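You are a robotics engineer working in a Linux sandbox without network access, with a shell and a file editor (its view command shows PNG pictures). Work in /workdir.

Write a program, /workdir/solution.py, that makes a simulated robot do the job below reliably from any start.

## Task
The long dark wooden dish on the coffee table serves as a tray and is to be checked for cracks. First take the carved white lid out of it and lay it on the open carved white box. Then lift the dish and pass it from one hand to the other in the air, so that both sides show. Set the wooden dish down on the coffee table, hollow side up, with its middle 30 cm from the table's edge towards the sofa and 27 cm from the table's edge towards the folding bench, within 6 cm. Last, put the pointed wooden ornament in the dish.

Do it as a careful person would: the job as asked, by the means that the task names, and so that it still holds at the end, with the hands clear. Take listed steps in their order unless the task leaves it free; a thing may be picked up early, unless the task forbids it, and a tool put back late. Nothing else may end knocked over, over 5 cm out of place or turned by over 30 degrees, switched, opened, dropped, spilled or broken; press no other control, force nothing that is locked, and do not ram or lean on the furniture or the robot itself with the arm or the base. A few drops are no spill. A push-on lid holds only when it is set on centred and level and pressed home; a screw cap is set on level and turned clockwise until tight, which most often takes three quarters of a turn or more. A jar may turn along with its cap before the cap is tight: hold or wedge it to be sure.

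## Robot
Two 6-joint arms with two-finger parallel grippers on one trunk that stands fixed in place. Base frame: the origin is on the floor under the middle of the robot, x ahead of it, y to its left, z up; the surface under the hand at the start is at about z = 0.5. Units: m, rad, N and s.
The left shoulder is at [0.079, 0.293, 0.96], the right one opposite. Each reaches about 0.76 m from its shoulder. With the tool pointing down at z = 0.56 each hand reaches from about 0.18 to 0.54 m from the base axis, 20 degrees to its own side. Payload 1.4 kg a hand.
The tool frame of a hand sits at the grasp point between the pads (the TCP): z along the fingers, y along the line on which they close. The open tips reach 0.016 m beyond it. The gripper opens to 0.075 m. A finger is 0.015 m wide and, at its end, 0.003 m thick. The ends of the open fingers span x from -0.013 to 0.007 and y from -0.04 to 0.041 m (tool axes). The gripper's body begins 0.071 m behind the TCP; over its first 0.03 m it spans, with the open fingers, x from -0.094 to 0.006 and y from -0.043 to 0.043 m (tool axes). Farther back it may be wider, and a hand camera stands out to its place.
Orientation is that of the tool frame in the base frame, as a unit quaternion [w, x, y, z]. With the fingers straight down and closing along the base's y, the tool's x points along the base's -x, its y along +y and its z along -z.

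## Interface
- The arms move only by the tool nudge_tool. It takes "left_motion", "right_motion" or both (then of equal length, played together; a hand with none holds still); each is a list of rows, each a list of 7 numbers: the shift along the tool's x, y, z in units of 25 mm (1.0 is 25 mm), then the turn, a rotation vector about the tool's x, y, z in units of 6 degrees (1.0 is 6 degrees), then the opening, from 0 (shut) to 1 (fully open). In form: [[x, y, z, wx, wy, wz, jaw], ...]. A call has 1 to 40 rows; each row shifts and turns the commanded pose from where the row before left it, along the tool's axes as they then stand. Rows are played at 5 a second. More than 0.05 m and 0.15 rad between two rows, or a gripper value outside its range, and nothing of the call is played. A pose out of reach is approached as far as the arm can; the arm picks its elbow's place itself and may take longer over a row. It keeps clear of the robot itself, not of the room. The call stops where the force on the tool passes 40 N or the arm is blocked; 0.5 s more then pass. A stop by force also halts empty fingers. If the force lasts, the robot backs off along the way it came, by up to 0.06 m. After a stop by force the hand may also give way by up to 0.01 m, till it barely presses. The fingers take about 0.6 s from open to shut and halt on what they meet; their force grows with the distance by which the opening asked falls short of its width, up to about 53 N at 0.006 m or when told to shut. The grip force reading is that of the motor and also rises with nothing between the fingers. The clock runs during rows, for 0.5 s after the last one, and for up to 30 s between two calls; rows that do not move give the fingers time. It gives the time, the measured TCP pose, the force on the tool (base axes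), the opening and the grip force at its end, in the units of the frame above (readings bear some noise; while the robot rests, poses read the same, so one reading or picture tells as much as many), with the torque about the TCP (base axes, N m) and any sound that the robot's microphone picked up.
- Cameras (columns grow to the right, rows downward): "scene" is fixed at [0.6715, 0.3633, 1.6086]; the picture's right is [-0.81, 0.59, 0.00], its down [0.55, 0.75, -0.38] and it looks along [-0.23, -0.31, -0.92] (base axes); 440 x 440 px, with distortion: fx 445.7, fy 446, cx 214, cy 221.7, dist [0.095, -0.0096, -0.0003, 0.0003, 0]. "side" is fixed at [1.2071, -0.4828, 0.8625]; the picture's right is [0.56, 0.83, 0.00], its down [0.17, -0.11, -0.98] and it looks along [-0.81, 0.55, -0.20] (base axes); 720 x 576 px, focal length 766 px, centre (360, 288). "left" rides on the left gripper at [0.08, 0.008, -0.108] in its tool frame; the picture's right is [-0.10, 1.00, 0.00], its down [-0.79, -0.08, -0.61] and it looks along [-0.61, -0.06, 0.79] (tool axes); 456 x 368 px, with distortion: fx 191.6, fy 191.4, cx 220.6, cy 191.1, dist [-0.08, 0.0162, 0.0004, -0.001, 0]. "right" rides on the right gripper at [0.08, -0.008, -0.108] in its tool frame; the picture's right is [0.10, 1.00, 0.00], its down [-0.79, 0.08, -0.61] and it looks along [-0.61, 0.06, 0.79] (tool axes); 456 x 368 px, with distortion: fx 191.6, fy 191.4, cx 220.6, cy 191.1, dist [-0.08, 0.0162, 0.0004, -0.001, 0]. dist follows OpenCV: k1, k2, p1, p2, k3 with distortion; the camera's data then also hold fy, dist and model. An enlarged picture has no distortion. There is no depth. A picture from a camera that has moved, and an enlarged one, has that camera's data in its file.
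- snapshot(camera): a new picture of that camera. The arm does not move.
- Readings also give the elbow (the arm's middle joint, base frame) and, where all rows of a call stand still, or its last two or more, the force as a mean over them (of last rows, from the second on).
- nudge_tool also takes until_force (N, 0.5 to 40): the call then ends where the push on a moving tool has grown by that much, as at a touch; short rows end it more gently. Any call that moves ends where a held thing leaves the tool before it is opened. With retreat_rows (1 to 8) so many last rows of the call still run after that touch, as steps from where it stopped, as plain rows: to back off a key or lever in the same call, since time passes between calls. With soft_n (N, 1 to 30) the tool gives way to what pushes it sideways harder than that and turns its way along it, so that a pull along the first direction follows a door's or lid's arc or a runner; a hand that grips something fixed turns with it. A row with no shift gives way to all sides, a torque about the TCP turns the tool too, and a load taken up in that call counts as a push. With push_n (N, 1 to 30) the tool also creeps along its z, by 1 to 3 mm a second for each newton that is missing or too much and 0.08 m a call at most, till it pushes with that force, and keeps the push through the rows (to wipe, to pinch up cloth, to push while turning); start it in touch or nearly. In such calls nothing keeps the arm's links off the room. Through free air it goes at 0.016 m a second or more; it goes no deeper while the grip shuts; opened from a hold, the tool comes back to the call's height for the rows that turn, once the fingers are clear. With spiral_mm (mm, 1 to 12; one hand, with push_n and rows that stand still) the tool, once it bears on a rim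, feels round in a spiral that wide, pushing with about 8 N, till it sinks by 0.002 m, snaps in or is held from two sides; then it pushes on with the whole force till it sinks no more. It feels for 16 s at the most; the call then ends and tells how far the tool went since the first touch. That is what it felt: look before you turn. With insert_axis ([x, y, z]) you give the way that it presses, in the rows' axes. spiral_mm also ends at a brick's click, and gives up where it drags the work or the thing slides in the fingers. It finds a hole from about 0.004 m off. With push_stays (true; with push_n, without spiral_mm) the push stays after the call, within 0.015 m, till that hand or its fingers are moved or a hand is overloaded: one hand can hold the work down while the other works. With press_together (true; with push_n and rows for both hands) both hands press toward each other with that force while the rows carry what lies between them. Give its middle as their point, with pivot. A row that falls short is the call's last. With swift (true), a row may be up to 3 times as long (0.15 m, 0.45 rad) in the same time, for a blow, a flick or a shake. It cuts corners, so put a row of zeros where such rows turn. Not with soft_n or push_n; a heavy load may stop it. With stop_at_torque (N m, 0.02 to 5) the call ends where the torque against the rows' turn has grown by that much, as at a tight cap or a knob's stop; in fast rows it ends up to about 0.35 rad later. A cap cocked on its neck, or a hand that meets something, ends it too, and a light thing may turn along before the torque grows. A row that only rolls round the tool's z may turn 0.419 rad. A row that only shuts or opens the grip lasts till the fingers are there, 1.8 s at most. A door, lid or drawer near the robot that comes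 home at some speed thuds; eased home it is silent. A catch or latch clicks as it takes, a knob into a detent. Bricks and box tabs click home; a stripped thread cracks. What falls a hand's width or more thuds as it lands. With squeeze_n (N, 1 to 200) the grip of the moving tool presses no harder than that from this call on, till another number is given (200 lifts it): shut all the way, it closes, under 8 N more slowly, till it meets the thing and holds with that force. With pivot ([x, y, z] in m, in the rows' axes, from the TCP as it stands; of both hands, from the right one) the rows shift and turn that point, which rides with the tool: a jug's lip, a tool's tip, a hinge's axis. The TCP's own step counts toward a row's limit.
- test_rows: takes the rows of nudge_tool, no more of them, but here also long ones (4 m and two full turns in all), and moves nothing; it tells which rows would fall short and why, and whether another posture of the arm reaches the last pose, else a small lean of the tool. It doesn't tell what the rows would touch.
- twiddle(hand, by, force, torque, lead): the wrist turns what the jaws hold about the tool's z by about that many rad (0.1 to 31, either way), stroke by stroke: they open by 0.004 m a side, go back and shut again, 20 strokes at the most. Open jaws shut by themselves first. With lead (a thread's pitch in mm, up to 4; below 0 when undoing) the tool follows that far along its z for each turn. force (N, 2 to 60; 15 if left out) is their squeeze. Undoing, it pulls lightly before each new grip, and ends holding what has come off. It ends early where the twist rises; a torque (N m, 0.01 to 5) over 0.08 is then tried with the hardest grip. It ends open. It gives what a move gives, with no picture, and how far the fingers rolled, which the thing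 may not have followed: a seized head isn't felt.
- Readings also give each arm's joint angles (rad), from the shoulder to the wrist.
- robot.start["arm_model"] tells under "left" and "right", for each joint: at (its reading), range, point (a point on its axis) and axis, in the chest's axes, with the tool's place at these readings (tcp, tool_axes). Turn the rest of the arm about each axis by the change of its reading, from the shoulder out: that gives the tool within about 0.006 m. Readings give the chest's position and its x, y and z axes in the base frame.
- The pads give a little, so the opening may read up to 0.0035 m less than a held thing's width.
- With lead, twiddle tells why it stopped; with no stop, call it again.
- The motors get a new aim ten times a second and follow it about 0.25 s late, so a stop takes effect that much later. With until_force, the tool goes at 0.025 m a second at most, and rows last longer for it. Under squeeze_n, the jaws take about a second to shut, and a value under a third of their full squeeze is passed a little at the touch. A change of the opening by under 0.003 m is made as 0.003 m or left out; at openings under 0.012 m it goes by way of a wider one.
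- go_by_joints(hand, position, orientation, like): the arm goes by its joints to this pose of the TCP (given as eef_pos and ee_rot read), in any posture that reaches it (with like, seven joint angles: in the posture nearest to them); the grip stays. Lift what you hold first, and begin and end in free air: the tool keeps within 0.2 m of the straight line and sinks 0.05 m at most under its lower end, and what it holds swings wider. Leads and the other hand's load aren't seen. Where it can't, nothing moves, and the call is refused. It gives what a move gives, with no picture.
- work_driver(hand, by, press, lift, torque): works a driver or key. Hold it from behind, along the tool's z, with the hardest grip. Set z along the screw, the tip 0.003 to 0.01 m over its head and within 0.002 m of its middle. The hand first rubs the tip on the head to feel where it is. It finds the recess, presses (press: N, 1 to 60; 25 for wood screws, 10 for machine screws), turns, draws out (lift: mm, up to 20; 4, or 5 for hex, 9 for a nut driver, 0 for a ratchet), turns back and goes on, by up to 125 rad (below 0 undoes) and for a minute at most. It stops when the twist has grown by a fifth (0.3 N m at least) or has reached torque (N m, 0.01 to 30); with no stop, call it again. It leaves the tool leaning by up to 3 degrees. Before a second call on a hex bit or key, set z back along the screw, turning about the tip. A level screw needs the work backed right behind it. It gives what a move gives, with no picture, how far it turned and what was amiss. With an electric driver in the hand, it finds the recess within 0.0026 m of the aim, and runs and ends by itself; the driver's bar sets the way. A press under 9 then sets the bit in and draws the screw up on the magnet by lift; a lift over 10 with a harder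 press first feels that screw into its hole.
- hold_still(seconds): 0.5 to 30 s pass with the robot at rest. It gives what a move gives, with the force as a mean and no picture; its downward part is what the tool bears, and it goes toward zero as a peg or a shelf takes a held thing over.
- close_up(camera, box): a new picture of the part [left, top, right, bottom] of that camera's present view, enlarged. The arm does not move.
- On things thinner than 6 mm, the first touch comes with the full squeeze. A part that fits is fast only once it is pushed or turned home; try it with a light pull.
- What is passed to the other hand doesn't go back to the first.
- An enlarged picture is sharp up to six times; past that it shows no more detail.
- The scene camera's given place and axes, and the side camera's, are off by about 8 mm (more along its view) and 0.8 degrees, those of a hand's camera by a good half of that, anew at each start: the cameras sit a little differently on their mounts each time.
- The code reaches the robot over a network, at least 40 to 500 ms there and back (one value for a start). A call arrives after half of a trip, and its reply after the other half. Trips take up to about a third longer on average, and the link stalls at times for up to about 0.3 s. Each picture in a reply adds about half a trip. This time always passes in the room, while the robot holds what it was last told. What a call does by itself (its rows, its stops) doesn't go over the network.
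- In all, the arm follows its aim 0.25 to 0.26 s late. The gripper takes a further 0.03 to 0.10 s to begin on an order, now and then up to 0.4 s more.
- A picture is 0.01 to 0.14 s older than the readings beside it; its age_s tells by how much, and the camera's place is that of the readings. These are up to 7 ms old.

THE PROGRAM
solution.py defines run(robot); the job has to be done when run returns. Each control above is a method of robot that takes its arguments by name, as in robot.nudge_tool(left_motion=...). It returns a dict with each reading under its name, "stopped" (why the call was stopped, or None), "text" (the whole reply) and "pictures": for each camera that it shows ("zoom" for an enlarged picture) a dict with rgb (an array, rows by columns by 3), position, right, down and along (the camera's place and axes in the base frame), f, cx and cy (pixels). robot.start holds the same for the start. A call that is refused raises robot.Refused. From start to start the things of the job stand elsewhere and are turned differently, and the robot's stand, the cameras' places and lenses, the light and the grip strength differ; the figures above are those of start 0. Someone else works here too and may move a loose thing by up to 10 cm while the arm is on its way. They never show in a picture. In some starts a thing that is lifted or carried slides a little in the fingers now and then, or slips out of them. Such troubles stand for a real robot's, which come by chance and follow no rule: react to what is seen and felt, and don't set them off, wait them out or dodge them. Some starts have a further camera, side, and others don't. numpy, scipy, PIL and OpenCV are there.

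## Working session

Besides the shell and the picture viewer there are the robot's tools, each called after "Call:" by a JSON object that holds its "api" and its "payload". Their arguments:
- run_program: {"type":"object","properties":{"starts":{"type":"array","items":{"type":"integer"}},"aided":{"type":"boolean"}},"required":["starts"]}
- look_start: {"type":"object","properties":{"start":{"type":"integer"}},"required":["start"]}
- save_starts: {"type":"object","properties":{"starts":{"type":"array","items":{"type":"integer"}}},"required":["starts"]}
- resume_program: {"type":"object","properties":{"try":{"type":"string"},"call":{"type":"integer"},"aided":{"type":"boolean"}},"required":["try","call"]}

Start 0 reads:
time: 0.0
left_eef_pos: [0.3567, 0.1715, 0.8636]
left_ee_rot: [0.003, -0.001, 1.0, 0.002]
left_wrist_force: [-0.2, -0.3, 1.0]
left_wrist_torque: [0.03, 0.02, 0.0]
left_finger_gap: 0.075
left_grip_force: 0.0
left_joint angles: [0.363, 0.429, 0.0, 1.772, 0.937, 1.576, 0.365]
left_elbow: [0.1811, 0.2541, 1.2]
right_eef_pos: [0.3807, -0.1058, 0.8549]
right_ee_rot: [0.004, -0.002, 1.0, 0.005]
right_wrist_force: [0.4, -0.3, 0.1]
right_wrist_torque: [0.01, 0.03, 0.02]
right_finger_gap: 0.075
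right_grip_force: 0.1
right_joint angles: [0.487, 0.611, 0.0, 1.525, 0.995, 1.566, 0.485]
right_elbow: [0.2119, -0.2201, 1.1759]
chest position: [0.0001, 0.0, 0.9601]
chest axes: [[1.0, 0.0, 0.0], [0.0, 1.0, 0.0], [0.0, 0.0, 1.0]]
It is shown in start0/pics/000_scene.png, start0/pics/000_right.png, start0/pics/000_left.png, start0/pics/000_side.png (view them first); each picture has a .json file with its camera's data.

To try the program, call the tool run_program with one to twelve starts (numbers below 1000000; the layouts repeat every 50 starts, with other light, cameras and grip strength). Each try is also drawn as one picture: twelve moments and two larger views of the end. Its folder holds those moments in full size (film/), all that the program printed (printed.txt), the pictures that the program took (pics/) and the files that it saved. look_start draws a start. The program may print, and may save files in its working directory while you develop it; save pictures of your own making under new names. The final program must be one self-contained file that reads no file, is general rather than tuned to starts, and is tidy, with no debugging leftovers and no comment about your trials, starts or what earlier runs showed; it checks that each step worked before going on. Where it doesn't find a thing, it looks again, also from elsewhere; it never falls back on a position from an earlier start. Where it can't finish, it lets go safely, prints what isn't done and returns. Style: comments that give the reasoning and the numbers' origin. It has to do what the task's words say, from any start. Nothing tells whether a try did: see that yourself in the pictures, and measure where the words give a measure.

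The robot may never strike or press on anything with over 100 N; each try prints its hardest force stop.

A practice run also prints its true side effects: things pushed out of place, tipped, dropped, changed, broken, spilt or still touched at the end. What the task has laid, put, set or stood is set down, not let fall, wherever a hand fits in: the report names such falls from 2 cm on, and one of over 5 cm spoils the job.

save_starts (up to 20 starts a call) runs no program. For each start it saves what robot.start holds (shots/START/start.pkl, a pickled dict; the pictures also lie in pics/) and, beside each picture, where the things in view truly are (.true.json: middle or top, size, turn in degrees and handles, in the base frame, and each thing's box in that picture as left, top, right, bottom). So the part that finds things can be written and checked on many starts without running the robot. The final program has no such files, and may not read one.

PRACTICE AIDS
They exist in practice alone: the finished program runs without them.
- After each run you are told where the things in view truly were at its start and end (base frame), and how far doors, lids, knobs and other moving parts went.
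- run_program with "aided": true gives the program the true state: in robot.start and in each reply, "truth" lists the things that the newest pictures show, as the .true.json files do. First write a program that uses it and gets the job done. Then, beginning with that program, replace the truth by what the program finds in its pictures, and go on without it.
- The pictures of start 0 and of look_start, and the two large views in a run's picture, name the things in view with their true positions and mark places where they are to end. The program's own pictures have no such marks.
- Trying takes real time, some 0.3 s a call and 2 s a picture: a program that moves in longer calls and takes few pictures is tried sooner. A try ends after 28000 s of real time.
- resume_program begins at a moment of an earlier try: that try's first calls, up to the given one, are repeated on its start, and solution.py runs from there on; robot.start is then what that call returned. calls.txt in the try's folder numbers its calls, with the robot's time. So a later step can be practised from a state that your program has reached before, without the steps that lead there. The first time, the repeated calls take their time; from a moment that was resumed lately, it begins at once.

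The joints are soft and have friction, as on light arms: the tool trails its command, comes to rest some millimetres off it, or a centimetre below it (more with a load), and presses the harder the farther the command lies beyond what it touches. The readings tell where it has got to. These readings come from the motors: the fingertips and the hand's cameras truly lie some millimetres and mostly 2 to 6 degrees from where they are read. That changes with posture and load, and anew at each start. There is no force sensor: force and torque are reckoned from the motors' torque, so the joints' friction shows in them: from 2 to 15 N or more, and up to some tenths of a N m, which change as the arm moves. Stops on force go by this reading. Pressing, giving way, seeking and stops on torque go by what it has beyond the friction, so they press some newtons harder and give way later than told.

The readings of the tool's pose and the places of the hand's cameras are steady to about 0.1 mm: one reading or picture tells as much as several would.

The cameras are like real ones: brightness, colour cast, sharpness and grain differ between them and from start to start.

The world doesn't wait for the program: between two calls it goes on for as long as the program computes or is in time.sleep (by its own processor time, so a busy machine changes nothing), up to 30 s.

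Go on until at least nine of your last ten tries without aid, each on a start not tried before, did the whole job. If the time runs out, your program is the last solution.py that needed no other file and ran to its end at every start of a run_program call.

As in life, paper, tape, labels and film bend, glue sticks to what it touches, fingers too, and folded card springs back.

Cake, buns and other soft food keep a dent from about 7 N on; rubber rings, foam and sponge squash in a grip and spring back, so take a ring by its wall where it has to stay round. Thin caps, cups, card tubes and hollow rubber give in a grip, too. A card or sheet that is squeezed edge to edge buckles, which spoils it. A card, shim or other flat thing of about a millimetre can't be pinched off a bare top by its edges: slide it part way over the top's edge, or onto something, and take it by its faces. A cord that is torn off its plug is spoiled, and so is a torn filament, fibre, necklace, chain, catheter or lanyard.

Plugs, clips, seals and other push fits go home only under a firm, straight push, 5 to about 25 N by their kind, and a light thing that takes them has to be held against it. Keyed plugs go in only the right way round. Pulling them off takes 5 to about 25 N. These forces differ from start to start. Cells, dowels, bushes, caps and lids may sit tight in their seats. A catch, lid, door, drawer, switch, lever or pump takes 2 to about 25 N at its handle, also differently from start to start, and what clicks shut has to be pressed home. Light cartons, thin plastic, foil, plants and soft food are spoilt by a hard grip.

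```bash
cd /workdir; ls -laR . | head -50; cat start0/pics/*.json; nproc; free -g; python3 -c "import cv2, scipy, numpy; print(cv2.__version__, scipy.__version__, numpy.__version__)"; pip list 2>/dev/null
```

```text
.:
total 16
drwxr-xr-x  4 agent agent 4096 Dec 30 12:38 .
drwxr-xr-x 22 root  root  4096 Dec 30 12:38 ..
drwxr-xr-x  2 agent agent 4096 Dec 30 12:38 pics
drwxr-xr-x  3 agent agent 4096 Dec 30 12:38 start0

./pics:
total 8
drwxr-xr-x 2 agent agent 4096 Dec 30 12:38 .
drwxr-xr-x 4 agent agent 4096 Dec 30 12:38 ..

./start0:
total 12
drwxr-xr-x 3 agent agent 4096 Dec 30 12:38 .
drwxr-xr-x 4 agent agent 4096 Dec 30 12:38 ..
drwxr-xr-x 2 agent agent 4096 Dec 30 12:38 pics

./start0/pics:
total 1428
drwxr-xr-x 2 agent agent   4096 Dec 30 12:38 .
drwxr-xr-x 3 agent agent   4096 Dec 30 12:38 ..
-rw-r--r-- 1 agent agent    274 Jan  1  1970 000_left.json
-rw-r--r-- 1 agent agent 236970 Jan  1  1970 000_left.png
-rw-r--r-- 1 agent agent    274 Jan  1  1970 000_right.json
-rw-r--r-- 1 agent agent 276446 Jan  1  1970 000_right.png
-rw-r--r-- 1 agent agent    276 Jan  1  1970 000_scene.json
-rw-r--r-- 1 agent agent 289675 Jan  1  1970 000_scene.png
-rw-r--r-- 1 agent agent    198 Jan  1  1970 000_side.json
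-rw-r--r-- 1 agent agent 629495 Jan  1  1970 000_side.png
{"position": [0.2764, 0.1796, 0.9707], "right": [0.0978, 0.9952, 0.0045], "down": [0.7832, -0.0798, 0.6166], "along": [0.614, -0.0568, -0.7873], "f": 191.6, "cx": 220.6, "cy": 191.1, "fy": 191.4, "dist": [-0.08, 0.0162, 0.0004, -0.001, 0], "model": "radial", "age_s": 0.081}{"position": [0.3009, -0.1161, 0.9615], "right": [-0.0983, 0.9951, 0.0095], "down": [0.7824, 0.0714, 0.6188], "along": [0.615, 0.0682, -0.7855], "f": 191.6, "cx": 220.6, "cy": 191.1, "fy": 191.4, "dist": [-0.08, 0.0162, 0.0004, -0.001, 0], "model": "radial", "age_s": 0.089}{"position": [0.6715, 0.3633, 1.6086], "right": [-0.8071, 0.5904, 0.0], "down": [0.5452, 0.7453, -0.3838], "along": [-0.2266, -0.3098, -0.9234], "f": 445.7, "cx": 214.0, "cy": 221.7, "fy": 446.0, "dist": [0.095, -0.0096, -0.0003, 0.0003, 0], "model": "radial", "age_s": 0.086}{"position": [1.2071, -0.4828, 0.8625], "right": [0.5604, 0.8282, 0.0], "down": [0.1665, -0.1127, -0.9796], "along": [-0.8113, 0.5489, -0.2011], "f": 765.8, "cx": 360.0, "cy": 288.0, "age_s": 0.099}2
               total        used        free      shared  buff/cache   available
Mem:               3           0           3           0           0           3
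Swap:              0           0           0
4.12.0 1.16.1 2.3.5
```

View /workdir/start0/pics/000_scene.png

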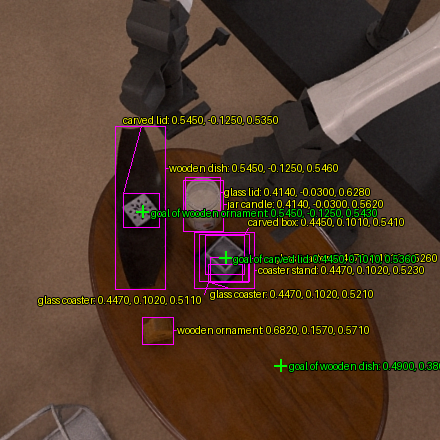

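View /workdir/start0/pics/000_side.png

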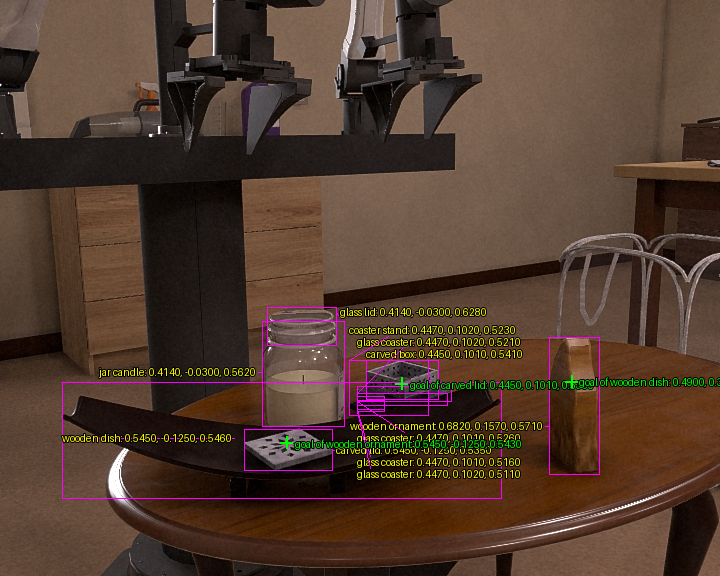

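View /workdir/start0/pics/000_left.png

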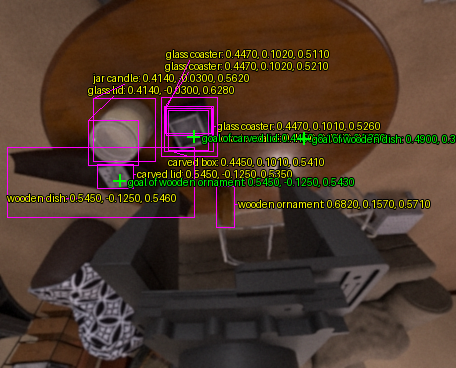

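View /workdir/start0/pics/000_right.png

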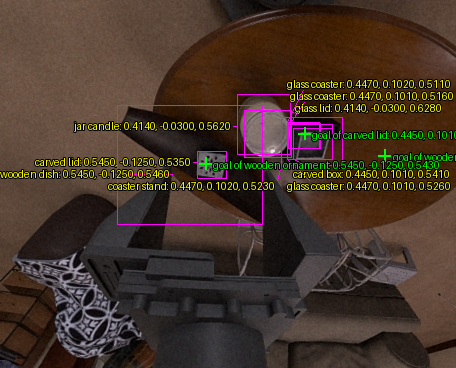

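Call:
{"api": "save_starts", "payload": {"starts": [0,1,2,3,4,5,6,7,8,9,10,11,12,13,14,15,16,17,18,19]}}

```text
shots/0: start.pkl, pics/000_scene.true.json, pics/000_right.true.json, pics/000_left.true.json, pics/000_side.true.json
shots/1: start.pkl, pics/000_scene.true.json, pics/000_right.true.json, pics/000_left.true.json, pics/000_side.true.json
shots/2: start.pkl, pics/000_scene.true.json, pics/000_right.true.json, pics/000_left.true.json, pics/000_side.true.json
shots/3: start.pkl, pics/000_scene.true.json, pics/000_right.true.json, pics/000_left.true.json, pics/000_side.true.json
shots/4: start.pkl, pics/000_scene.true.json, pics/000_right.true.json, pics/000_left.true.json, pics/000_side.true.json
shots/5: start.pkl, pics/000_scene.true.json, pics/000_right.true.json, pics/000_left.true.json, pics/000_side.true.json
shots/6: start.pkl, pics/000_scene.true.json, pics/000_right.true.json, pics/000_left.true.json, pics/000_side.true.json
shots/7: start.pkl, pics/000_scene.true.json, pics/000_right.true.json, pics/000_left.true.json, pics/000_side.true.json
shots/8: start.pkl, pics/000_scene.true.json, pics/000_right.true.json, pics/000_left.true.json, pics/000_side.true.json
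shots/9: start.pkl, pics/000_scene.true.json, pics/000_right.true.json, pics/000_left.true.json, pics/000_side.true.json
shots/10: start.pkl, pics/000_scene.true.json, pics/000_right.true.json, pics/000_left.true.json, pics/000_side.true.json
shots/11: start.pkl, pics/000_scene.true.json, pics/000_right.true.json, pics/000_left.true.json, pics/000_side.true.json
shots/12: start.pkl, pics/000_scene.true.json, pics/000_right.true.json, pics/000_left.true.json, pics/000_side.true.json
shots/13: start.pkl, pics/000_scene.true.json, pics/000_right.true.json, pics/000_left.true.json, pics/000_side.true.json
shots/14: start.pkl, pics/000_scene.true.json, pics/000_right.true.json, pics/000_left.true.json, pics/000_side.true.json
shots/15: start.pkl, pics/000_scene.true.json, pics/000_right.true.json, pics/000_left.true.json, pics/000_side.true.json
shots/16: start.pkl, pics/000_scene.true.json, pics/000_right.true.json, pics/000_left.true.json, pics/000_side.true.json
shots/17: start.pkl, pics/000_scene.true.json, pics/000_right.true.json, pics/000_left.true.json, pics/000_side.true.json
shots/18: start.pkl, pics/000_scene.true.json, pics/000_right.true.json, pics/000_left.true.json, pics/000_side.true.json
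shots/19: start.pkl, pics/000_scene.true.json, pics/000_right.true.json, pics/000_left.true.json, pics/000_side.true.json
```

```bash
cd /workdir; ls -R shots | head -40; ls
```

```text
shots:
0
1
10
11
12
13
14
15
16
17
18
19
2
3
4
5
6
7
8
9

shots/0:
pics
start.pkl

shots/0/pics:
000_left.json
000_left.png
000_left.true.json
000_right.json
000_right.png
000_right.true.json
000_scene.json
000_scene.png
000_scene.true.json
000_side.json
000_side.png
000_side.true.json

pics
shots
start0
```

Call:
{"api": "save_starts", "payload": {"starts": [20,21,22,23,24,25,26,27,28,29,30,31,32,33,34,35,36,37,38,39]}}

```text
shots/20: start.pkl, pics/000_scene.true.json, pics/000_right.true.json, pics/000_left.true.json, pics/000_side.true.json
shots/21: start.pkl, pics/000_scene.true.json, pics/000_right.true.json, pics/000_left.true.json, pics/000_side.true.json
shots/22: start.pkl, pics/000_scene.true.json, pics/000_right.true.json, pics/000_left.true.json, pics/000_side.true.json
shots/23: start.pkl, pics/000_scene.true.json, pics/000_right.true.json, pics/000_left.true.json, pics/000_side.true.json
shots/24: start.pkl, pics/000_scene.true.json, pics/000_right.true.json, pics/000_left.true.json, pics/000_side.true.json
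shots/25: start.pkl, pics/000_scene.true.json, pics/000_right.true.json, pics/000_left.true.json, pics/000_side.true.json
shots/26: start.pkl, pics/000_scene.true.json, pics/000_right.true.json, pics/000_left.true.json, pics/000_side.true.json
shots/27: start.pkl, pics/000_scene.true.json, pics/000_right.true.json, pics/000_left.true.json, pics/000_side.true.json
shots/28: start.pkl, pics/000_scene.true.json, pics/000_right.true.json, pics/000_left.true.json, pics/000_side.true.json
shots/29: start.pkl, pics/000_scene.true.json, pics/000_right.true.json, pics/000_left.true.json, pics/000_side.true.json
shots/30: start.pkl, pics/000_scene.true.json, pics/000_right.true.json, pics/000_left.true.json, pics/000_side.true.json
shots/31: start.pkl, pics/000_scene.true.json, pics/000_right.true.json, pics/000_left.true.json, pics/000_side.true.json
shots/32: start.pkl, pics/000_scene.true.json, pics/000_right.true.json, pics/000_left.true.json, pics/000_side.true.json
shots/33: start.pkl, pics/000_scene.true.json, pics/000_right.true.json, pics/000_left.true.json, pics/000_side.true.json
shots/34: start.pkl, pics/000_scene.true.json, pics/000_right.true.json, pics/000_left.true.json, pics/000_side.true.json
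shots/35: start.pkl, pics/000_scene.true.json, pics/000_right.true.json, pics/000_left.true.json, pics/000_side.true.json
shots/36: start.pkl, pics/000_scene.true.json, pics/000_right.true.json, pics/000_left.true.json, pics/000_side.true.json
shots/37: start.pkl, pics/000_scene.true.json, pics/000_right.true.json, pics/000_left.true.json, pics/000_side.true.json
shots/38: start.pkl, pics/000_scene.true.json, pics/000_right.true.json, pics/000_left.true.json, pics/000_side.true.json
shots/39: start.pkl, pics/000_scene.true.json, pics/000_right.true.json, pics/000_left.true.json, pics/000_side.true.json
```

```bash
cd /workdir; cat shots/0/pics/000_scene.true.json; echo; python3 -c "
import pickle
d=pickle.load(open('shots/0/start.pkl','rb'))
for k,v in d.items():
    if k=='pictures':
        for c,p in v.items(): print(c,{a:(b if a!='rgb' else b.shape) for a,b in p.items()})
    else: print(k,repr(v))
"
```

```text
{"time_s": 0.0, "things": [{"name": "carved lid", "centre": [0.545, -0.125, 0.535], "size": [0.068, 0.068, 0.01], "yaw": -90.0, "tilt": 0, "foot_top_z": [0.53, 0.54], "box": [123, 193, 159, 227]}, {"name": "carved box", "centre": [0.445, 0.101, 0.541], "size": [0.067, 0.067, 0.025], "yaw": -79.0, "tilt": 0, "foot_top_z": [0.529, 0.554], "box": [205, 235, 244, 274]}, {"name": "wooden dish", "centre": [0.545, -0.125, 0.546], "size": [0.43, 0.124, 0.093], "yaw": -120.0, "tilt": 0, "foot_top_z": [0.5, 0.593], "box": [115, 126, 165, 289]}, {"name": "coffee table", "top": [0.47, 0.38, 0.5], "size": [0.3, 0.3], "yaw": -90.0}, {"name": "wooden ornament", "centre": [0.682, 0.157, 0.571], "size": [0.072, 0.03, 0.142], "yaw": 158.0, "tilt": 0, "foot_top_z": [0.5, 0.642], "box": [142, 317, 173, 344]}, {"name": "glass lid", "centre": [0.414, -0.03, 0.628], "size": [0.082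, 0.082, 0.03], "yaw": -90.0, "tilt": 0, "foot_top_z": [0.613, 0.643], "box": [185, 177, 220, 210]}, {"name": "jar candle", "centre": [0.414, -0.03, 0.562], "size": [0.1, 0.098, 0.123], "yaw": 148.0, "tilt": 0, "foot_top_z": [0.5, 0.623], "box": [183, 180, 223, 231]}, {"name": "glass coaster", "centre": [0.447, 0.101, 0.526], "size": [0.088, 0.088, 0.005], "yaw": -80.0, "tilt": 0, "foot_top_z": [0.524, 0.529], "box": [199, 234, 249, 281]}, {"name": "glass coaster", "centre": [0.447, 0.102, 0.521], "size": [0.088, 0.088, 0.005], "yaw": -81.0, "tilt": 0, "foot_top_z": [0.519, 0.524], "box": [210, 257, 248, 282]}, {"name": "glass coaster", "centre": [0.447, 0.101, 0.516], "size": [0.088, 0.088, 0.005], "yaw": -80.0, "tilt": 0, "foot_top_z": [0.514, 0.519]}, {"name": "glass coaster", "centre": [0.447, 0.102, 0.511], "size": [0.088, 0.088, 0.005], "yaw": -82.0, "tilt": 0, "foot_top_z": [0.509, 0.514], "box": [208, 264, 242, 282]}, {"name": "coaster stand", "centre": [0.447, 0.102, 0.523], "size": [0.106, 0.106, 0.047], "yaw": -81.0, "tilt": 0, "foot_top_z": [0.5, 0.547], "box": [194, 232, 254, 288]}]}
stopped None
text 'time: 0.0\nleft_eef_pos: [0.3567, 0.1715, 0.8636]\nleft_ee_rot: [0.003, -0.001, 1.0, 0.002]\nleft_wrist_force: [-0.2, -0.3, 1.0]\nleft_wrist_torque: [0.03, 0.02, 0.0]\nleft_finger_gap: 0.075\nleft_grip_force: 0.0\nleft_joint angles: [0.363, 0.429, 0.0, 1.772, 0.937, 1.576, 0.365]\nleft_elbow: [0.1811, 0.2541, 1.2]\nright_eef_pos: [0.3807, -0.1058, 0.8549]\nright_ee_rot: [0.004, -0.002, 1.0, 0.005]\nright_wrist_force: [0.4, -0.3, 0.1]\nright_wrist_torque: [0.01, 0.03, 0.02]\nright_finger_gap: 0.075\nright_grip_force: 0.1\nright_joint angles: [0.487, 0.611, 0.0, 1.525, 0.995, 1.566, 0.485]\nright_elbow: [0.2119, -0.2201, 1.1759]\nchest position: [0.0001, 0.0, 0.9601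]\nchest axes: [[1.0, 0.0, 0.0], [0.0, 1.0, 0.0], [0.0, 0.0, 1.0]]'
time 0.0
left_eef_pos [0.3567, 0.1715, 0.8636]
left_ee_rot [0.003, -0.001, 1.0, 0.002]
left_wrist_force [-0.2, -0.3, 1.0]
left_wrist_torque [0.03, 0.02, 0.0]
left_finger_gap 0.075
left_grip_force 0.0
left_joint angles [0.363, 0.429, 0.0, 1.772, 0.937, 1.576, 0.365]
left_elbow [0.1811, 0.2541, 1.2]
right_eef_pos [0.3807, -0.1058, 0.8549]
right_ee_rot [0.004, -0.002, 1.0, 0.005]
right_wrist_force [0.4, -0.3, 0.1]
right_wrist_torque [0.01, 0.03, 0.02]
right_finger_gap 0.075
right_grip_force 0.1
right_joint angles [0.487, 0.611, 0.0, 1.525, 0.995, 1.566, 0.485]
right_elbow [0.2119, -0.2201, 1.1759]
chest position [0.0001, 0.0, 0.9601]
chest axes [[1.0, 0.0, 0.0], [0.0, 1.0, 0.0], [0.0, 0.0, 1.0]]
scene {'position': array([0.6715, 0.3633, 1.6086]), 'right': array([-0.8071,  0.5904,  0.    ]), 'down': array([ 0.5452,  0.7453, -0.3838]), 'along': array([-0.2266, -0.3098, -0.9234]), 'f': 445.7, 'cx': 214.0, 'cy': 221.7, 'fy': 446.0, 'dist': array([ 0.095 , -0.0096, -0.0003,  0.0003,  0.    ]), 'model': 'radial', 'age_s': 0.086, 'rgb': (440, 440, 3)}
right {'position': array([ 0.3009, -0.1161,  0.9615]), 'right': array([-0.0983,  0.9951,  0.0095]), 'down': array([0.7824, 0.0714, 0.6188]), 'along': array([ 0.615 ,  0.0682, -0.7855]), 'f': 191.6, 'cx': 220.6, 'cy': 191.1, 'fy': 191.4, 'dist': array([-0.08  ,  0.0162,  0.0004, -0.001 ,  0.    ]), 'model': 'radial', 'age_s': 0.089, 'rgb': (368, 456, 3)}
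left {'position': array([0.2764, 0.1796, 0.9707]), 'right': array([0.0978, 0.9952, 0.0045]), 'down': array([ 0.7832, -0.0798,  0.6166]), 'along': array([ 0.614 , -0.0568, -0.7873]), 'f': 191.6, 'cx': 220.6, 'cy': 191.1, 'fy': 191.4, 'dist': array([-0.08  ,  0.0162,  0.0004, -0.001 ,  0.    ]), 'model': 'radial', 'age_s': 0.081, 'rgb': (368, 456, 3)}
side {'position': array([ 1.2071, -0.4828,  0.8625]), 'right': array([0.5604, 0.8282, 0.    ]), 'down': array([ 0.1665, -0.1127, -0.9796]), 'along': array([-0.8113,  0.5489, -0.2011]), 'f': 765.8, 'cx': 360.0, 'cy': 288.0, 'age_s': 0.099, 'rgb': (576, 720, 3)}
arm_model {'left': {'at': [0.36285, 0.42918, 0.0, 1.77168, 0.93742, 1.57621, 0.36425], 'range': [[-2.58309, 3.01942], [-1.53589, 2.05949], [0.0, 0.0], [0.03491, 3.05433], [-1.53589, 1.53589], [0.03491, 3.10669], [-2.05949, 2.05949]], 'point': [[0.06, 0.3, -0.0409], [0.0787, 0.2929, 0.0], [0.0787, 0.2929, 0.0], [0.1814, 0.2539, 0.2401], [0.3995, 0.1711, 0.1442], [0.4367, 0.157, 0.0704], [0.3999, 0.1712, 0.0349]], 'axis': [[0.0, 0.0, -1.0], [0.3549, 0.9349, 0.0], [0.0, 0.0, 0.0], [0.3549, 0.9349, 0.0], [0.3549, 0.9349, 0.0], [0.9349, -0.3549, 0.0035], [-0.0052, -0.0039, 1.0]], 'slides': [False, False, False, False, False, False, False], 'tcp': [0.3566, 0.1716, -0.0963], 'tool_axes': [[-1.0, -0.0014, -0.0052], [-0.0014, 1.0, 0.0039], [0.0052, 0.0039, -1.0]]}, 'right': {'at': [0.48712, 0.61156, 0.0, 1.52524, 0.99414, 1.56486, 0.48433], 'range': [[-2.58309, 3.01942], [-1.53589, 2.05949], [0.0, 0.0], [0.03491, 3.05433], [-1.53589, 1.53589], [0.03491, 3.10669], [-2.05949, 2.05949]], 'point': [[0.06, -0.3, -0.0409], [0.0777, -0.2906, 0.0], [0.0777, -0.2906, 0.0], [0.2116, -0.2197, 0.2161], [0.4228, -0.1078, 0.1354], [0.4584, -0.089, 0.0618], [0.4237, -0.1071, 0.0261]], 'axis':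 [[0.0, 0.0, 1.0], [-0.4681, 0.8837, 0.0], [0.0, 0.0, 0.0], [-0.4681, 0.8837, 0.0], [-0.4681, 0.8837, 0.0], [-0.8836, -0.4681, -0.0106], [0.0066, 0.0103, -0.9999]], 'slides': [False, False, False, False, False, False, False], 'tcp': [0.3806, -0.1059, -0.1052], 'tool_axes': [[-1.0, -0.0027, -0.0066], [-0.0028, 0.9999, 0.0102], [0.0066, 0.0103, -0.9999]]}}
```

```bash
cd /workdir; cat > truth.py <<'EOF'
import json,glob,pickle,numpy as np
def things(s):
    T={}
    for c in ['scene','left','right','side']:
        try: j=json.load(open(f'shots/{s}/pics/000_{c}.true.json'))
        except FileNotFoundError: continue
        for t in j['things']:
            T.setdefault(t['name'],t)
    return T
def start(s): return pickle.load(open(f'shots/{s}/start.pkl','rb'))
if __name__=='__main__':
    names=set()
    for s in range(40):
        T=things(s); d=start(s); names|=set(T)
        def f(n):
            t=T.get(n)
            if not t: return n+' NONE'
            return f"{n.split()[-1]} {t.get('centre',t.get('top'))} {t['yaw']:.0f}"
        print(s,*[f(n) for n in ['coffee table','wooden dish','carved lid','carved box','wooden ornament','jar candle']],sep=' | ')
    print(names)
    for s in range(40):
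        T=things(s); d=start(s)
        print(s,d['left_eef_pos'],d['right_eef_pos'],d['chest position'],d['pictures']['scene']['position'],d['pictures']['scene']['f'],list(d['pictures']),[T[n]['size'] for n in ['wooden dish','carved lid','wooden ornament']])
EOF
python3 truth.py
```

```text
0 | table [0.47, 0.38, 0.5] -90 | dish [0.545, -0.125, 0.546] -120 | lid [0.545, -0.125, 0.535] -90 | box [0.445, 0.101, 0.541] -79 | ornament [0.682, 0.157, 0.571] 158 | candle [0.414, -0.03, 0.562] 148
1 | table [0.42, 0.33, 0.5] -90 | dish [0.495, -0.175, 0.546] -120 | lid [0.495, -0.175, 0.535] -90 | box [0.395, 0.051, 0.541] -79 | ornament [0.637, 0.141, 0.571] -11 | candle [0.364, -0.08, 0.562] 148
2 | table [0.42, 0.38, 0.5] -90 | dish [0.495, -0.125, 0.546] -120 | lid [0.495, -0.125, 0.535] -90 | box [0.395, 0.101, 0.541] -79 | ornament [0.565, 0.184, 0.571] -172 | candle [0.364, -0.03, 0.562] 148
3 | table [0.42, 0.28, 0.5] -90 | dish [0.495, -0.225, 0.546] -120 | lid [0.495, -0.225, 0.535] -90 | box [0.395, 0.001, 0.541] -79 | ornament [0.577, 0.166, 0.571] -93 | candle [0.364, -0.13, 0.562] 148
4 | table [0.42, 0.38, 0.5] -90 | dish [0.495, -0.125, 0.546] -120 | lid [0.495, -0.125, 0.535] -90 | box [0.395, 0.101, 0.541] -79 | ornament [0.422, 0.245, 0.571] -64 | candle [0.364, -0.03, 0.562] 148
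5 | table [0.42, 0.33, 0.5] -90 | dish [0.495, -0.175, 0.546] -120 | lid [0.495, -0.175, 0.535] -90 | box [0.395, 0.051, 0.541] -79 | ornament [0.527, 0.122, 0.571] -23 | candle [0.364, -0.08, 0.562] 148
6 | table [0.42, 0.33, 0.5] -90 | dish [0.495, -0.175, 0.546] -120 | lid [0.495, -0.175, 0.535] -90 | box [0.395, 0.051, 0.541] -79 | ornament [0.569, 0.128, 0.571] 79 | candle [0.364, -0.08, 0.562] 148
7 | table [0.42, 0.33, 0.5] -90 | dish [0.495, -0.175, 0.546] -120 | lid [0.495, -0.175, 0.535] -90 | box [0.395, 0.051, 0.541] -79 | ornament [0.606, 0.092, 0.571] 34 | candle [0.364, -0.08, 0.562] 148
8 | table [0.47, 0.38, 0.5] -90 | dish [0.545, -0.125, 0.546] -120 | lid [0.545, -0.125, 0.535] -90 | box [0.445, 0.101, 0.541] -79 | ornament [0.615, 0.276, 0.571] 36 | candle [0.414, -0.03, 0.562] 148
9 | table [0.42, 0.33, 0.5] -90 | dish [0.495, -0.175, 0.546] -120 | lid [0.495, -0.175, 0.535] -90 | box [0.395, 0.051, 0.541] -79 | ornament [0.5, 0.174, 0.571] 19 | candle [0.364, -0.08, 0.562] 148
10 | table [0.42, 0.28, 0.5] -90 | dish [0.495, -0.225, 0.546] -120 | lid [0.495, -0.225, 0.535] -90 | box [0.395, 0.001, 0.541] -79 | ornament [0.544, 0.147, 0.571] -179 | candle [0.364, -0.13, 0.562] 148
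11 | table [0.42, 0.28, 0.5] -90 | dish [0.495, -0.225, 0.546] -120 | lid [0.495, -0.225, 0.535] -90 | box [0.395, 0.001, 0.541] -79 | ornament [0.606, 0.027, 0.571] -4 | candle [0.364, -0.13, 0.562] 148
12 | table [0.42, 0.28, 0.5] -90 | dish [0.495, -0.225, 0.546] -120 | lid [0.495, -0.225, 0.535] -90 | box [0.395, 0.001, 0.541] -79 | ornament [0.594, 0.103, 0.571] 146 | candle [0.364, -0.13, 0.562] 148
13 | table [0.42, 0.33, 0.5] -90 | dish [0.495, -0.175, 0.546] -120 | lid [0.495, -0.175, 0.535] -90 | box [0.395, 0.051, 0.541] -79 | ornament [0.506, 0.231, 0.571] -80 | candle [0.364, -0.08, 0.562] 148
14 | table [0.47, 0.33, 0.5] -90 | dish [0.545, -0.175, 0.546] -120 | lid [0.545, -0.175, 0.535] -90 | box [0.445, 0.051, 0.541] -79 | ornament [0.634, 0.21, 0.571] -51 | candle [0.414, -0.08, 0.562] 148
15 | table [0.42, 0.33, 0.5] -90 | dish [0.495, -0.175, 0.546] -120 | lid [0.495, -0.175, 0.535] -90 | box [0.395, 0.051, 0.541] -79 | ornament [0.49, 0.214, 0.571] 43 | candle [0.364, -0.08, 0.562] 148
16 | table [0.42, 0.33, 0.5] -90 | dish [0.495, -0.175, 0.546] -120 | lid [0.495, -0.175, 0.535] -90 | box [0.395, 0.051, 0.541] -79 | ornament [0.535, 0.152, 0.571] 90 | candle [0.364, -0.08, 0.562] 148
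17 | table [0.42, 0.33, 0.5] -90 | dish [0.495, -0.175, 0.546] -120 | lid [0.495, -0.175, 0.535] -90 | box [0.395, 0.051, 0.541] -79 | ornament [0.523, 0.183, 0.571] -55 | candle [0.364, -0.08, 0.562] 148
18 | table [0.42, 0.28, 0.5] -90 | dish [0.495, -0.225, 0.546] -120 | lid [0.495, -0.225, 0.535] -90 | box [0.395, 0.001, 0.541] -79 | ornament [0.626, 0.119, 0.571] 11 | candle [0.364, -0.13, 0.562] 148
19 | table [0.42, 0.33, 0.5] -90 | dish [0.495, -0.175, 0.546] -120 | lid [0.495, -0.175, 0.535] -90 | box [0.395, 0.051, 0.541] -79 | ornament [0.385, 0.165, 0.571] 47 | candle [0.364, -0.08, 0.562] 148
20 | table [0.42, 0.38, 0.5] -90 | dish [0.495, -0.125, 0.546] -120 | lid [0.495, -0.125, 0.535] -90 | box [0.395, 0.101, 0.541] -79 | ornament [0.449, 0.271, 0.571] 101 | candle [0.364, -0.03, 0.562] 148
21 | table [0.42, 0.33, 0.5] -90 | dish [0.495, -0.175, 0.546] -120 | lid [0.495, -0.175, 0.535] -90 | box [0.395, 0.051, 0.541] -79 | ornament [0.6, 0.202, 0.571] -60 | candle [0.364, -0.08, 0.562] 148
22 | table [0.42, 0.33, 0.5] -90 | dish [0.495, -0.175, 0.546] -120 | lid [0.495, -0.175, 0.535] -90 | box [0.395, 0.051, 0.541] -79 | ornament [0.604, 0.137, 0.571] 52 | candle [0.364, -0.08, 0.562] 148
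23 | table [0.42, 0.33, 0.5] -90 | dish [0.495, -0.175, 0.546] -120 | lid [0.495, -0.175, 0.535] -90 | box [0.395, 0.051, 0.541] -79 | ornament [0.538, 0.249, 0.571] -14 | candle [0.364, -0.08, 0.562] 148
24 | table [0.42, 0.33, 0.5] -90 | dish [0.495, -0.175, 0.546] -120 | lid [0.495, -0.175, 0.535] -90 | box [0.395, 0.051, 0.541] -79 | ornament [0.381, 0.152, 0.571] 14 | candle [0.364, -0.08, 0.562] 148
25 | table [0.47, 0.28, 0.5] -90 | dish [0.545, -0.225, 0.546] -120 | lid [0.545, -0.225, 0.535] -90 | box [0.445, 0.001, 0.541] -79 | ornament [0.678, 0.071, 0.571] 82 | candle [0.414, -0.13, 0.562] 148
26 | table [0.42, 0.33, 0.5] -90 | dish [0.495, -0.175, 0.546] -120 | lid [0.495, -0.175, 0.535] -90 | box [0.395, 0.051, 0.541] -79 | ornament [0.55, 0.089, 0.571] -14 | candle [0.364, -0.08, 0.562] 148
27 | table [0.42, 0.38, 0.5] -90 | dish [0.495, -0.125, 0.546] -120 | lid [0.495, -0.125, 0.535] -90 | box [0.395, 0.101, 0.541] -79 | ornament [0.553, 0.205, 0.571] -108 | candle [0.364, -0.03, 0.562] 148
28 | table [0.47, 0.33, 0.5] -90 | dish [0.545, -0.175, 0.546] -120 | lid [0.545, -0.175, 0.535] -90 | box [0.445, 0.051, 0.541] -79 | ornament [0.536, 0.196, 0.571] 45 | candle [0.414, -0.08, 0.562] 148
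29 | table [0.42, 0.38, 0.5] -90 | dish [0.495, -0.125, 0.546] -120 | lid [0.495, -0.125, 0.535] -90 | box [0.395, 0.101, 0.541] -79 | ornament [0.627, 0.197, 0.571] 41 | candle [0.364, -0.03, 0.562] 148
30 | table [0.47, 0.33, 0.5] -90 | dish [0.545, -0.175, 0.546] -120 | lid [0.545, -0.175, 0.535] -90 | box [0.445, 0.051, 0.541] -79 | ornament [0.626, 0.206, 0.571] 107 | candle [0.414, -0.08, 0.562] 148
31 | table [0.42, 0.28, 0.5] -90 | dish [0.495, -0.225, 0.546] -120 | lid [0.495, -0.225, 0.535] -90 | box [0.395, 0.001, 0.541] -79 | ornament [0.502, 0.149, 0.571] 108 | candle [0.364, -0.13, 0.562] 148
32 | table [0.42, 0.33, 0.5] -90 | dish [0.495, -0.175, 0.546] -120 | lid [0.495, -0.175, 0.535] -90 | box [0.395, 0.051, 0.541] -79 | ornament [0.572, 0.19, 0.571] 9 | candle [0.364, -0.08, 0.562] 148
33 | table [0.47, 0.33, 0.5] -90 | dish [0.545, -0.175, 0.546] -120 | lid [0.545, -0.175, 0.535] -90 | box [0.445, 0.051, 0.541] -79 | ornament [0.673, 0.119, 0.571] 71 | candle [0.414, -0.08, 0.562] 148
34 | table [0.47, 0.28, 0.5] -90 | dish [0.545, -0.225, 0.546] -120 | lid [0.545, -0.225, 0.535] -90 | box [0.445, 0.001, 0.541] -79 | ornament [0.524, 0.176, 0.571] 12 | candle [0.414, -0.13, 0.562] 148
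35 | table [0.42, 0.28, 0.5] -90 | dish [0.495, -0.225, 0.546] -120 | lid [0.495, -0.225, 0.535] -90 | box [0.395, 0.001, 0.541] -79 | ornament [0.618, 0.114, 0.571] -1 | candle [0.364, -0.13, 0.562] 148
36 | table [0.42, 0.23, 0.5] -90 | dish [0.495, -0.275, 0.546] -120 | lid [0.495, -0.275, 0.535] -90 | box [0.395, -0.049, 0.541] -79 | ornament [0.59, 0.055, 0.571] 62 | candle [0.364, -0.18, 0.562] 148
37 | table [0.42, 0.28, 0.5] -90 | dish [0.495, -0.225, 0.546] -120 | lid [0.495, -0.225, 0.535] -90 | box [0.395, 0.001, 0.541] -79 | ornament [0.536, 0.104, 0.571] 0 | candle [0.364, -0.13, 0.562] 148
38 | table [0.47, 0.33, 0.5] -90 | dish [0.545, -0.175, 0.546] -120 | lid [0.545, -0.175, 0.535] -90 | box [0.445, 0.051, 0.541] -79 | ornament [0.623, 0.148, 0.571] 85 | candle [0.414, -0.08, 0.562] 148
39 | table [0.42, 0.33, 0.5] -90 | dish [0.495, -0.175, 0.546] -120 | lid [0.495, -0.175, 0.535] -90 | box [0.395, 0.051, 0.541] -79 | ornament [0.556, 0.089, 0.571] 17 | candle [0.364, -0.08, 0.562] 148
{'jar candle', 'carved lid', 'glass lid', 'coffee table', 'coaster stand', 'wooden ornament', 'carved box', 'glass coaster', 'wooden dish'}
0 [0.3567, 0.1715, 0.8636] [0.3807, -0.1058, 0.8549] [0.0001, 0.0, 0.9601] [0.6715 0.3633 1.6086] 445.7 ['scene', 'right', 'left', 'side'] [[0.43, 0.124, 0.093], [0.068, 0.068, 0.01], [0.072, 0.03, 0.142]]
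1 [0.3716, 0.1359, 0.8295] [0.348, -0.1835, 0.829] [0.0002, 0.0, 0.96] [0.1159 0.2301 1.9746] 593.8 ['scene', 'right', 'left', 'side'] [[0.43, 0.124, 0.093], [0.068, 0.068, 0.01], [0.072, 0.03, 0.142]]
2 [0.3553, 0.227, 0.8716] [0.3772, -0.1115, 0.8658] [0.0, 0.0001, 0.9599] [0.6523 0.3114 1.6166] 431.5 ['scene', 'right', 'left', 'side'] [[0.43, 0.124, 0.093], [0.068, 0.068, 0.01], [0.072, 0.03, 0.142]]
3 [0.4009, 0.126, 0.84] [0.3862, -0.1889, 0.878] [0.0, 0.0, 0.96] [0.5458 0.1282 1.6557] 414.0 ['scene', 'right', 'left', 'side'] [[0.43, 0.124, 0.093], [0.068, 0.068, 0.01], [0.072, 0.03, 0.142]]
4 [0.3959, 0.2811, 0.8792] [0.3724, -0.1317, 0.9123] [-0.0001, 0.0002, 0.9599] [0.2043 0.0909 1.6549] 567.0 ['scene', 'right', 'left', 'side'] [[0.43, 0.124, 0.093], [0.068, 0.068, 0.01], [0.072, 0.03, 0.142]]
5 [0.3609, 0.1645, 0.8563] [0.3907, -0.2085, 0.9065] [0.0, 0.0001, 0.96] [ 0.6557 -0.022   1.6395] 475.0 ['scene', 'right', 'left', 'side'] [[0.43, 0.124, 0.093], [0.068, 0.068, 0.01], [0.072, 0.03, 0.142]]
6 [0.3767, 0.1205, 0.8915] [0.3703, -0.1393, 0.8348] [0.0, 0.0001, 0.96] [0.7165 0.0341 1.6228] 417.1 ['scene', 'right', 'left', 'side'] [[0.43, 0.124, 0.093], [0.068, 0.068, 0.01], [0.072, 0.03, 0.142]]
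7 [0.3733, 0.1313, 0.8958] [0.356, -0.1703, 0.866] [-0.0, -0.0, 0.9601] [0.6012 0.0128 1.6546] 438.3 ['scene', 'right', 'left', 'side'] [[0.43, 0.124, 0.093], [0.068, 0.068, 0.01], [0.072, 0.03, 0.142]]
8 [0.3289, 0.2154, 0.9072] [0.3847, -0.0814, 0.8565] [-0.0001, 0.0, 0.96] [ 0.3986 -0.157   1.6408] 486.5 ['scene', 'right', 'left', 'side'] [[0.43, 0.124, 0.093], [0.068, 0.068, 0.01], [0.072, 0.03, 0.142]]
9 [0.3683, 0.1433, 0.8896] [0.3704, -0.1321, 0.9148] [0.0, 0.0, 0.96] [0.5166 0.1244 1.6659] 419.4 ['scene', 'right', 'left', 'side'] [[0.43, 0.124, 0.093], [0.068, 0.068, 0.01], [0.072, 0.03, 0.142]]
10 [0.3824, 0.1013, 0.8902] [0.3382, -0.2027, 0.8984] [-0.0001, -0.0, 0.9601] [ 0.9081 -0.0328  1.9237] 572.0 ['scene', 'right', 'left', 'side'] [[0.43, 0.124, 0.093], [0.068, 0.068, 0.01], [0.072, 0.03, 0.142]]
11 [0.33, 0.0614, 0.8569] [0.3651, -0.2463, 0.911] [-0.0002, 0.0001, 0.96] [ 0.0263 -0.1607  1.9617] 548.8 ['scene', 'right', 'left', 'side'] [[0.43, 0.124, 0.093], [0.068, 0.068, 0.01], [0.072, 0.03, 0.142]]
12 [0.3703, 0.1374, 0.8794] [0.3553, -0.1727, 0.8906] [0.0001, 0.0001, 0.9601] [ 0.9606 -0.3674  2.2911] 593.8 ['scene', 'right', 'left', 'side'] [[0.43, 0.124, 0.093], [0.068, 0.068, 0.01], [0.072, 0.03, 0.142]]
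13 [0.3538, 0.1806, 0.8309] [0.3194, -0.0971, 0.9177] [0.0, -0.0, 0.96] [0.5149 0.2295 1.6461] 467.7 ['scene', 'right', 'left', 'side'] [[0.43, 0.124, 0.093], [0.068, 0.068, 0.01], [0.072, 0.03, 0.142]]
14 [0.355, 0.1751, 0.9196] [0.3713, -0.1322, 0.8949] [-0.0001, 0.0001, 0.9599] [0.7698 0.0242 1.6215] 422.1 ['scene', 'right', 'left', 'side'] [[0.43, 0.124, 0.093], [0.068, 0.068, 0.01], [0.072, 0.03, 0.142]]
15 [0.3555, 0.1745, 0.8656] [0.4186, -0.2024, 0.8419] [0.0, 0.0, 0.9603] [0.4309 0.1415 1.6708] 377.7 ['scene', 'right', 'left', 'side'] [[0.43, 0.124, 0.093], [0.068, 0.068, 0.01], [0.072, 0.03, 0.142]]
16 [0.3691, 0.1348, 0.903] [0.3802, -0.2003, 0.8237] [0.0001, -0.0, 0.9598] [0.6194 0.0728 1.6506] 397.8 ['scene', 'right', 'left', 'side'] [[0.43, 0.124, 0.093], [0.068, 0.068, 0.01], [0.072, 0.03, 0.142]]
17 [0.3583, 0.168, 0.9204] [0.3884, -0.1521, 0.8842] [-0.0, -0.0001, 0.9601] [0.6672 0.098  1.637 ] 395.4 ['scene', 'right', 'left', 'side'] [[0.43, 0.124, 0.093], [0.068, 0.068, 0.01], [0.072, 0.03, 0.142]]
18 [0.3803, 0.1079, 0.822] [0.3845, -0.2441, 0.9104] [0.0001, 0.0001, 0.9599] [0.4506 0.1185 1.6651] 423.1 ['scene', 'right', 'left', 'side'] [[0.43, 0.124, 0.093], [0.068, 0.068, 0.01], [0.072, 0.03, 0.142]]
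19 [0.3507, 0.1797, 0.8946] [0.4119, -0.2139, 0.8559] [-0.0001, 0.0001, 0.9599] [ 0.617  -0.0898  1.6421] 421.9 ['scene', 'right', 'left', 'side'] [[0.43, 0.124, 0.093], [0.068, 0.068, 0.01], [0.072, 0.03, 0.142]]
20 [0.39, 0.2162, 0.8438] [0.3823, -0.0967, 0.8377] [-0.0, -0.0001, 0.96] [ 0.8241 -0.6224  1.1952] 456.1 ['scene', 'right', 'left', 'side'] [[0.43, 0.124, 0.093], [0.068, 0.068, 0.01], [0.072, 0.03, 0.142]]
21 [0.345, 0.1931, 0.8538] [0.3968, -0.1737, 0.9027] [-0.0002, -0.0001, 0.9599] [0.6006 0.1512 1.6479] 416.5 ['scene', 'right', 'left', 'side'] [[0.43, 0.124, 0.093], [0.068, 0.068, 0.01], [0.072, 0.03, 0.142]]
22 [0.3714, 0.1361, 0.916] [0.3696, -0.2024, 0.8903] [-0.0, 0.0001, 0.96] [ 0.562  -0.6049  2.2851] 593.8 ['scene', 'right', 'left', 'side'] [[0.43, 0.124, 0.093], [0.068, 0.068, 0.01], [0.072, 0.03, 0.142]]
23 [0.3709, 0.1363, 0.9182] [0.3722, -0.1301, 0.9052] [-0.0001, -0.0001, 0.9598] [0.6701 0.1027 1.6358] 395.4 ['scene', 'right', 'left', 'side'] [[0.43, 0.124, 0.093], [0.068, 0.068, 0.01], [0.072, 0.03, 0.142]]
24 [0.3678, 0.1426, 0.8868] [0.4476, -0.2399, 0.8338] [-0.0, 0.0, 0.9601] [ 0.1079 -0.146   1.6106] 493.1 ['scene', 'right', 'left', 'side'] [[0.43, 0.124, 0.093], [0.068, 0.068, 0.01], [0.072, 0.03, 0.142]]
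25 [0.3705, 0.1407, 0.8196] [0.3046, -0.5503, 0.8564] [-0.0002, 0.0002, 0.96] [ 0.4481 -0.3519  1.6584] 460.6 ['scene', 'right', 'left', 'side'] [[0.43, 0.124, 0.093], [0.068, 0.068, 0.01], [0.072, 0.03, 0.142]]
26 [0.421, 0.2109, 0.8265] [0.3631, -0.1551, 0.9238] [-0.0002, -0.0001, 0.9601] [0.5055 0.2723 1.6428] 484.4 ['scene', 'right', 'left', 'side'] [[0.43, 0.124, 0.093], [0.068, 0.068, 0.01], [0.072, 0.03, 0.142]]
27 [0.4377, 0.2917, 0.8646] [0.3793, -0.1082, 0.8373] [-0.0, 0.0, 0.96] [0.4639 0.1323 1.673 ] 448.4 ['scene', 'right', 'left', 'side'] [[0.43, 0.124, 0.093], [0.068, 0.068, 0.01], [0.072, 0.03, 0.142]]
28 [0.3437, 0.1953, 0.8859] [0.4116, -0.1919, 0.8776] [-0.0, -0.0, 0.9601] [ 0.3739 -0.5789  2.3071] 593.8 ['scene', 'right', 'left', 'side'] [[0.43, 0.124, 0.093], [0.068, 0.068, 0.01], [0.072, 0.03, 0.142]]
29 [0.3481, 0.1912, 0.8433] [0.3839, -0.0883, 0.852] [0.0, -0.0001, 0.9598] [0.4613 0.1794 1.6683] 488.1 ['scene', 'right', 'left', 'side'] [[0.43, 0.124, 0.093], [0.068, 0.068, 0.01], [0.072, 0.03, 0.142]]
30 [0.3676, 0.1479, 0.8946] [0.3363, -0.5244, 0.8284] [0.0001, -0.0001, 0.96] [ 0.5784 -0.2351  1.6821] 405.5 ['scene', 'right', 'left', 'side'] [[0.43, 0.124, 0.093], [0.068, 0.068, 0.01], [0.072, 0.03, 0.142]]
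31 [0.3676, 0.1487, 0.8493] [0.4162, -0.2063, 0.8962] [0.0001, -0.0, 0.9601] [ 0.5723 -0.2668  1.6244] 453.9 ['scene', 'right', 'left', 'side'] [[0.43, 0.124, 0.093], [0.068, 0.068, 0.01], [0.072, 0.03, 0.142]]
32 [0.3713, 0.1391, 0.8605] [0.3759, -0.1171, 0.8478] [-0.0002, 0.0001, 0.9599] [ 0.8063 -0.2313  1.9313] 593.8 ['scene', 'right', 'left', 'side'] [[0.43, 0.124, 0.093], [0.068, 0.068, 0.01], [0.072, 0.03, 0.142]]
33 [0.3713, 0.135, 0.8363] [0.4028, -0.178, 0.8822] [0.0, 0.0, 0.9601] [ 0.5853 -0.2612  1.6167] 384.6 ['scene', 'right', 'left', 'side'] [[0.43, 0.124, 0.093], [0.068, 0.068, 0.01], [0.072, 0.03, 0.142]]
34 [0.3233, 0.0858, 0.9225] [0.3689, -0.236, 0.861] [-0.0, -0.0, 0.9601] [0.6535 0.0769 1.651 ] 394.1 ['scene', 'right', 'left', 'side'] [[0.43, 0.124, 0.093], [0.068, 0.068, 0.01], [0.072, 0.03, 0.142]]
35 [0.3694, 0.1429, 0.8597] [0.3492, -0.1831, 0.9018] [0.0001, -0.0, 0.9601] [0.1675 0.3461 1.9562] 554.8 ['scene', 'right', 'left', 'side'] [[0.43, 0.124, 0.093], [0.068, 0.068, 0.01], [0.072, 0.03, 0.142]]
36 [0.3281, 0.0663, 0.9129] [0.4257, -0.3113, 0.8361] [0.0001, -0.0001, 0.96] [ 0.0327 -0.1374  1.5976] 460.0 ['scene', 'right', 'left', 'side'] [[0.43, 0.124, 0.093], [0.068, 0.068, 0.01], [0.072, 0.03, 0.142]]
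37 [0.3226, 0.0866, 0.9027] [0.4396, -0.21, 0.8324] [0.0002, -0.0001, 0.9599] [0.6968 0.0487 1.6278] 395.4 ['scene', 'right', 'left', 'side'] [[0.43, 0.124, 0.093], [0.068, 0.068, 0.01], [0.072, 0.03, 0.142]]
38 [0.3716, 0.1342, 0.8793] [0.3907, -0.1661, 0.8827] [0.0001, 0.0001, 0.96] [ 0.609  -0.2026  1.6307] 423.8 ['scene', 'right', 'left', 'side'] [[0.43, 0.124, 0.093], [0.068, 0.068, 0.01], [0.072, 0.03, 0.142]]
39 [0.3699, 0.14, 0.8777] [0.3859, -0.1728, 0.8354] [0.0001, -0.0001, 0.96] [0.7055 0.0534 1.6266] 405.1 ['scene', 'right', 'left', 'side'] [[0.43, 0.124, 0.093], [0.068, 0.068, 0.01], [0.072, 0.03, 0.142]]
```

```bash
cd /workdir; mkdir -p v; python3 -c "
from PIL import Image
for k in range(2):
    im=Image.new('RGB',(440*4,440*3))
    for i in range(12):
        im.paste(Image.open(f'shots/{i+12*k}/pics/000_scene.png'),(440*(i%4),440*(i//4)))
    im.save(f'v/scene{k}.png')
"
```

```text
(no output)
```

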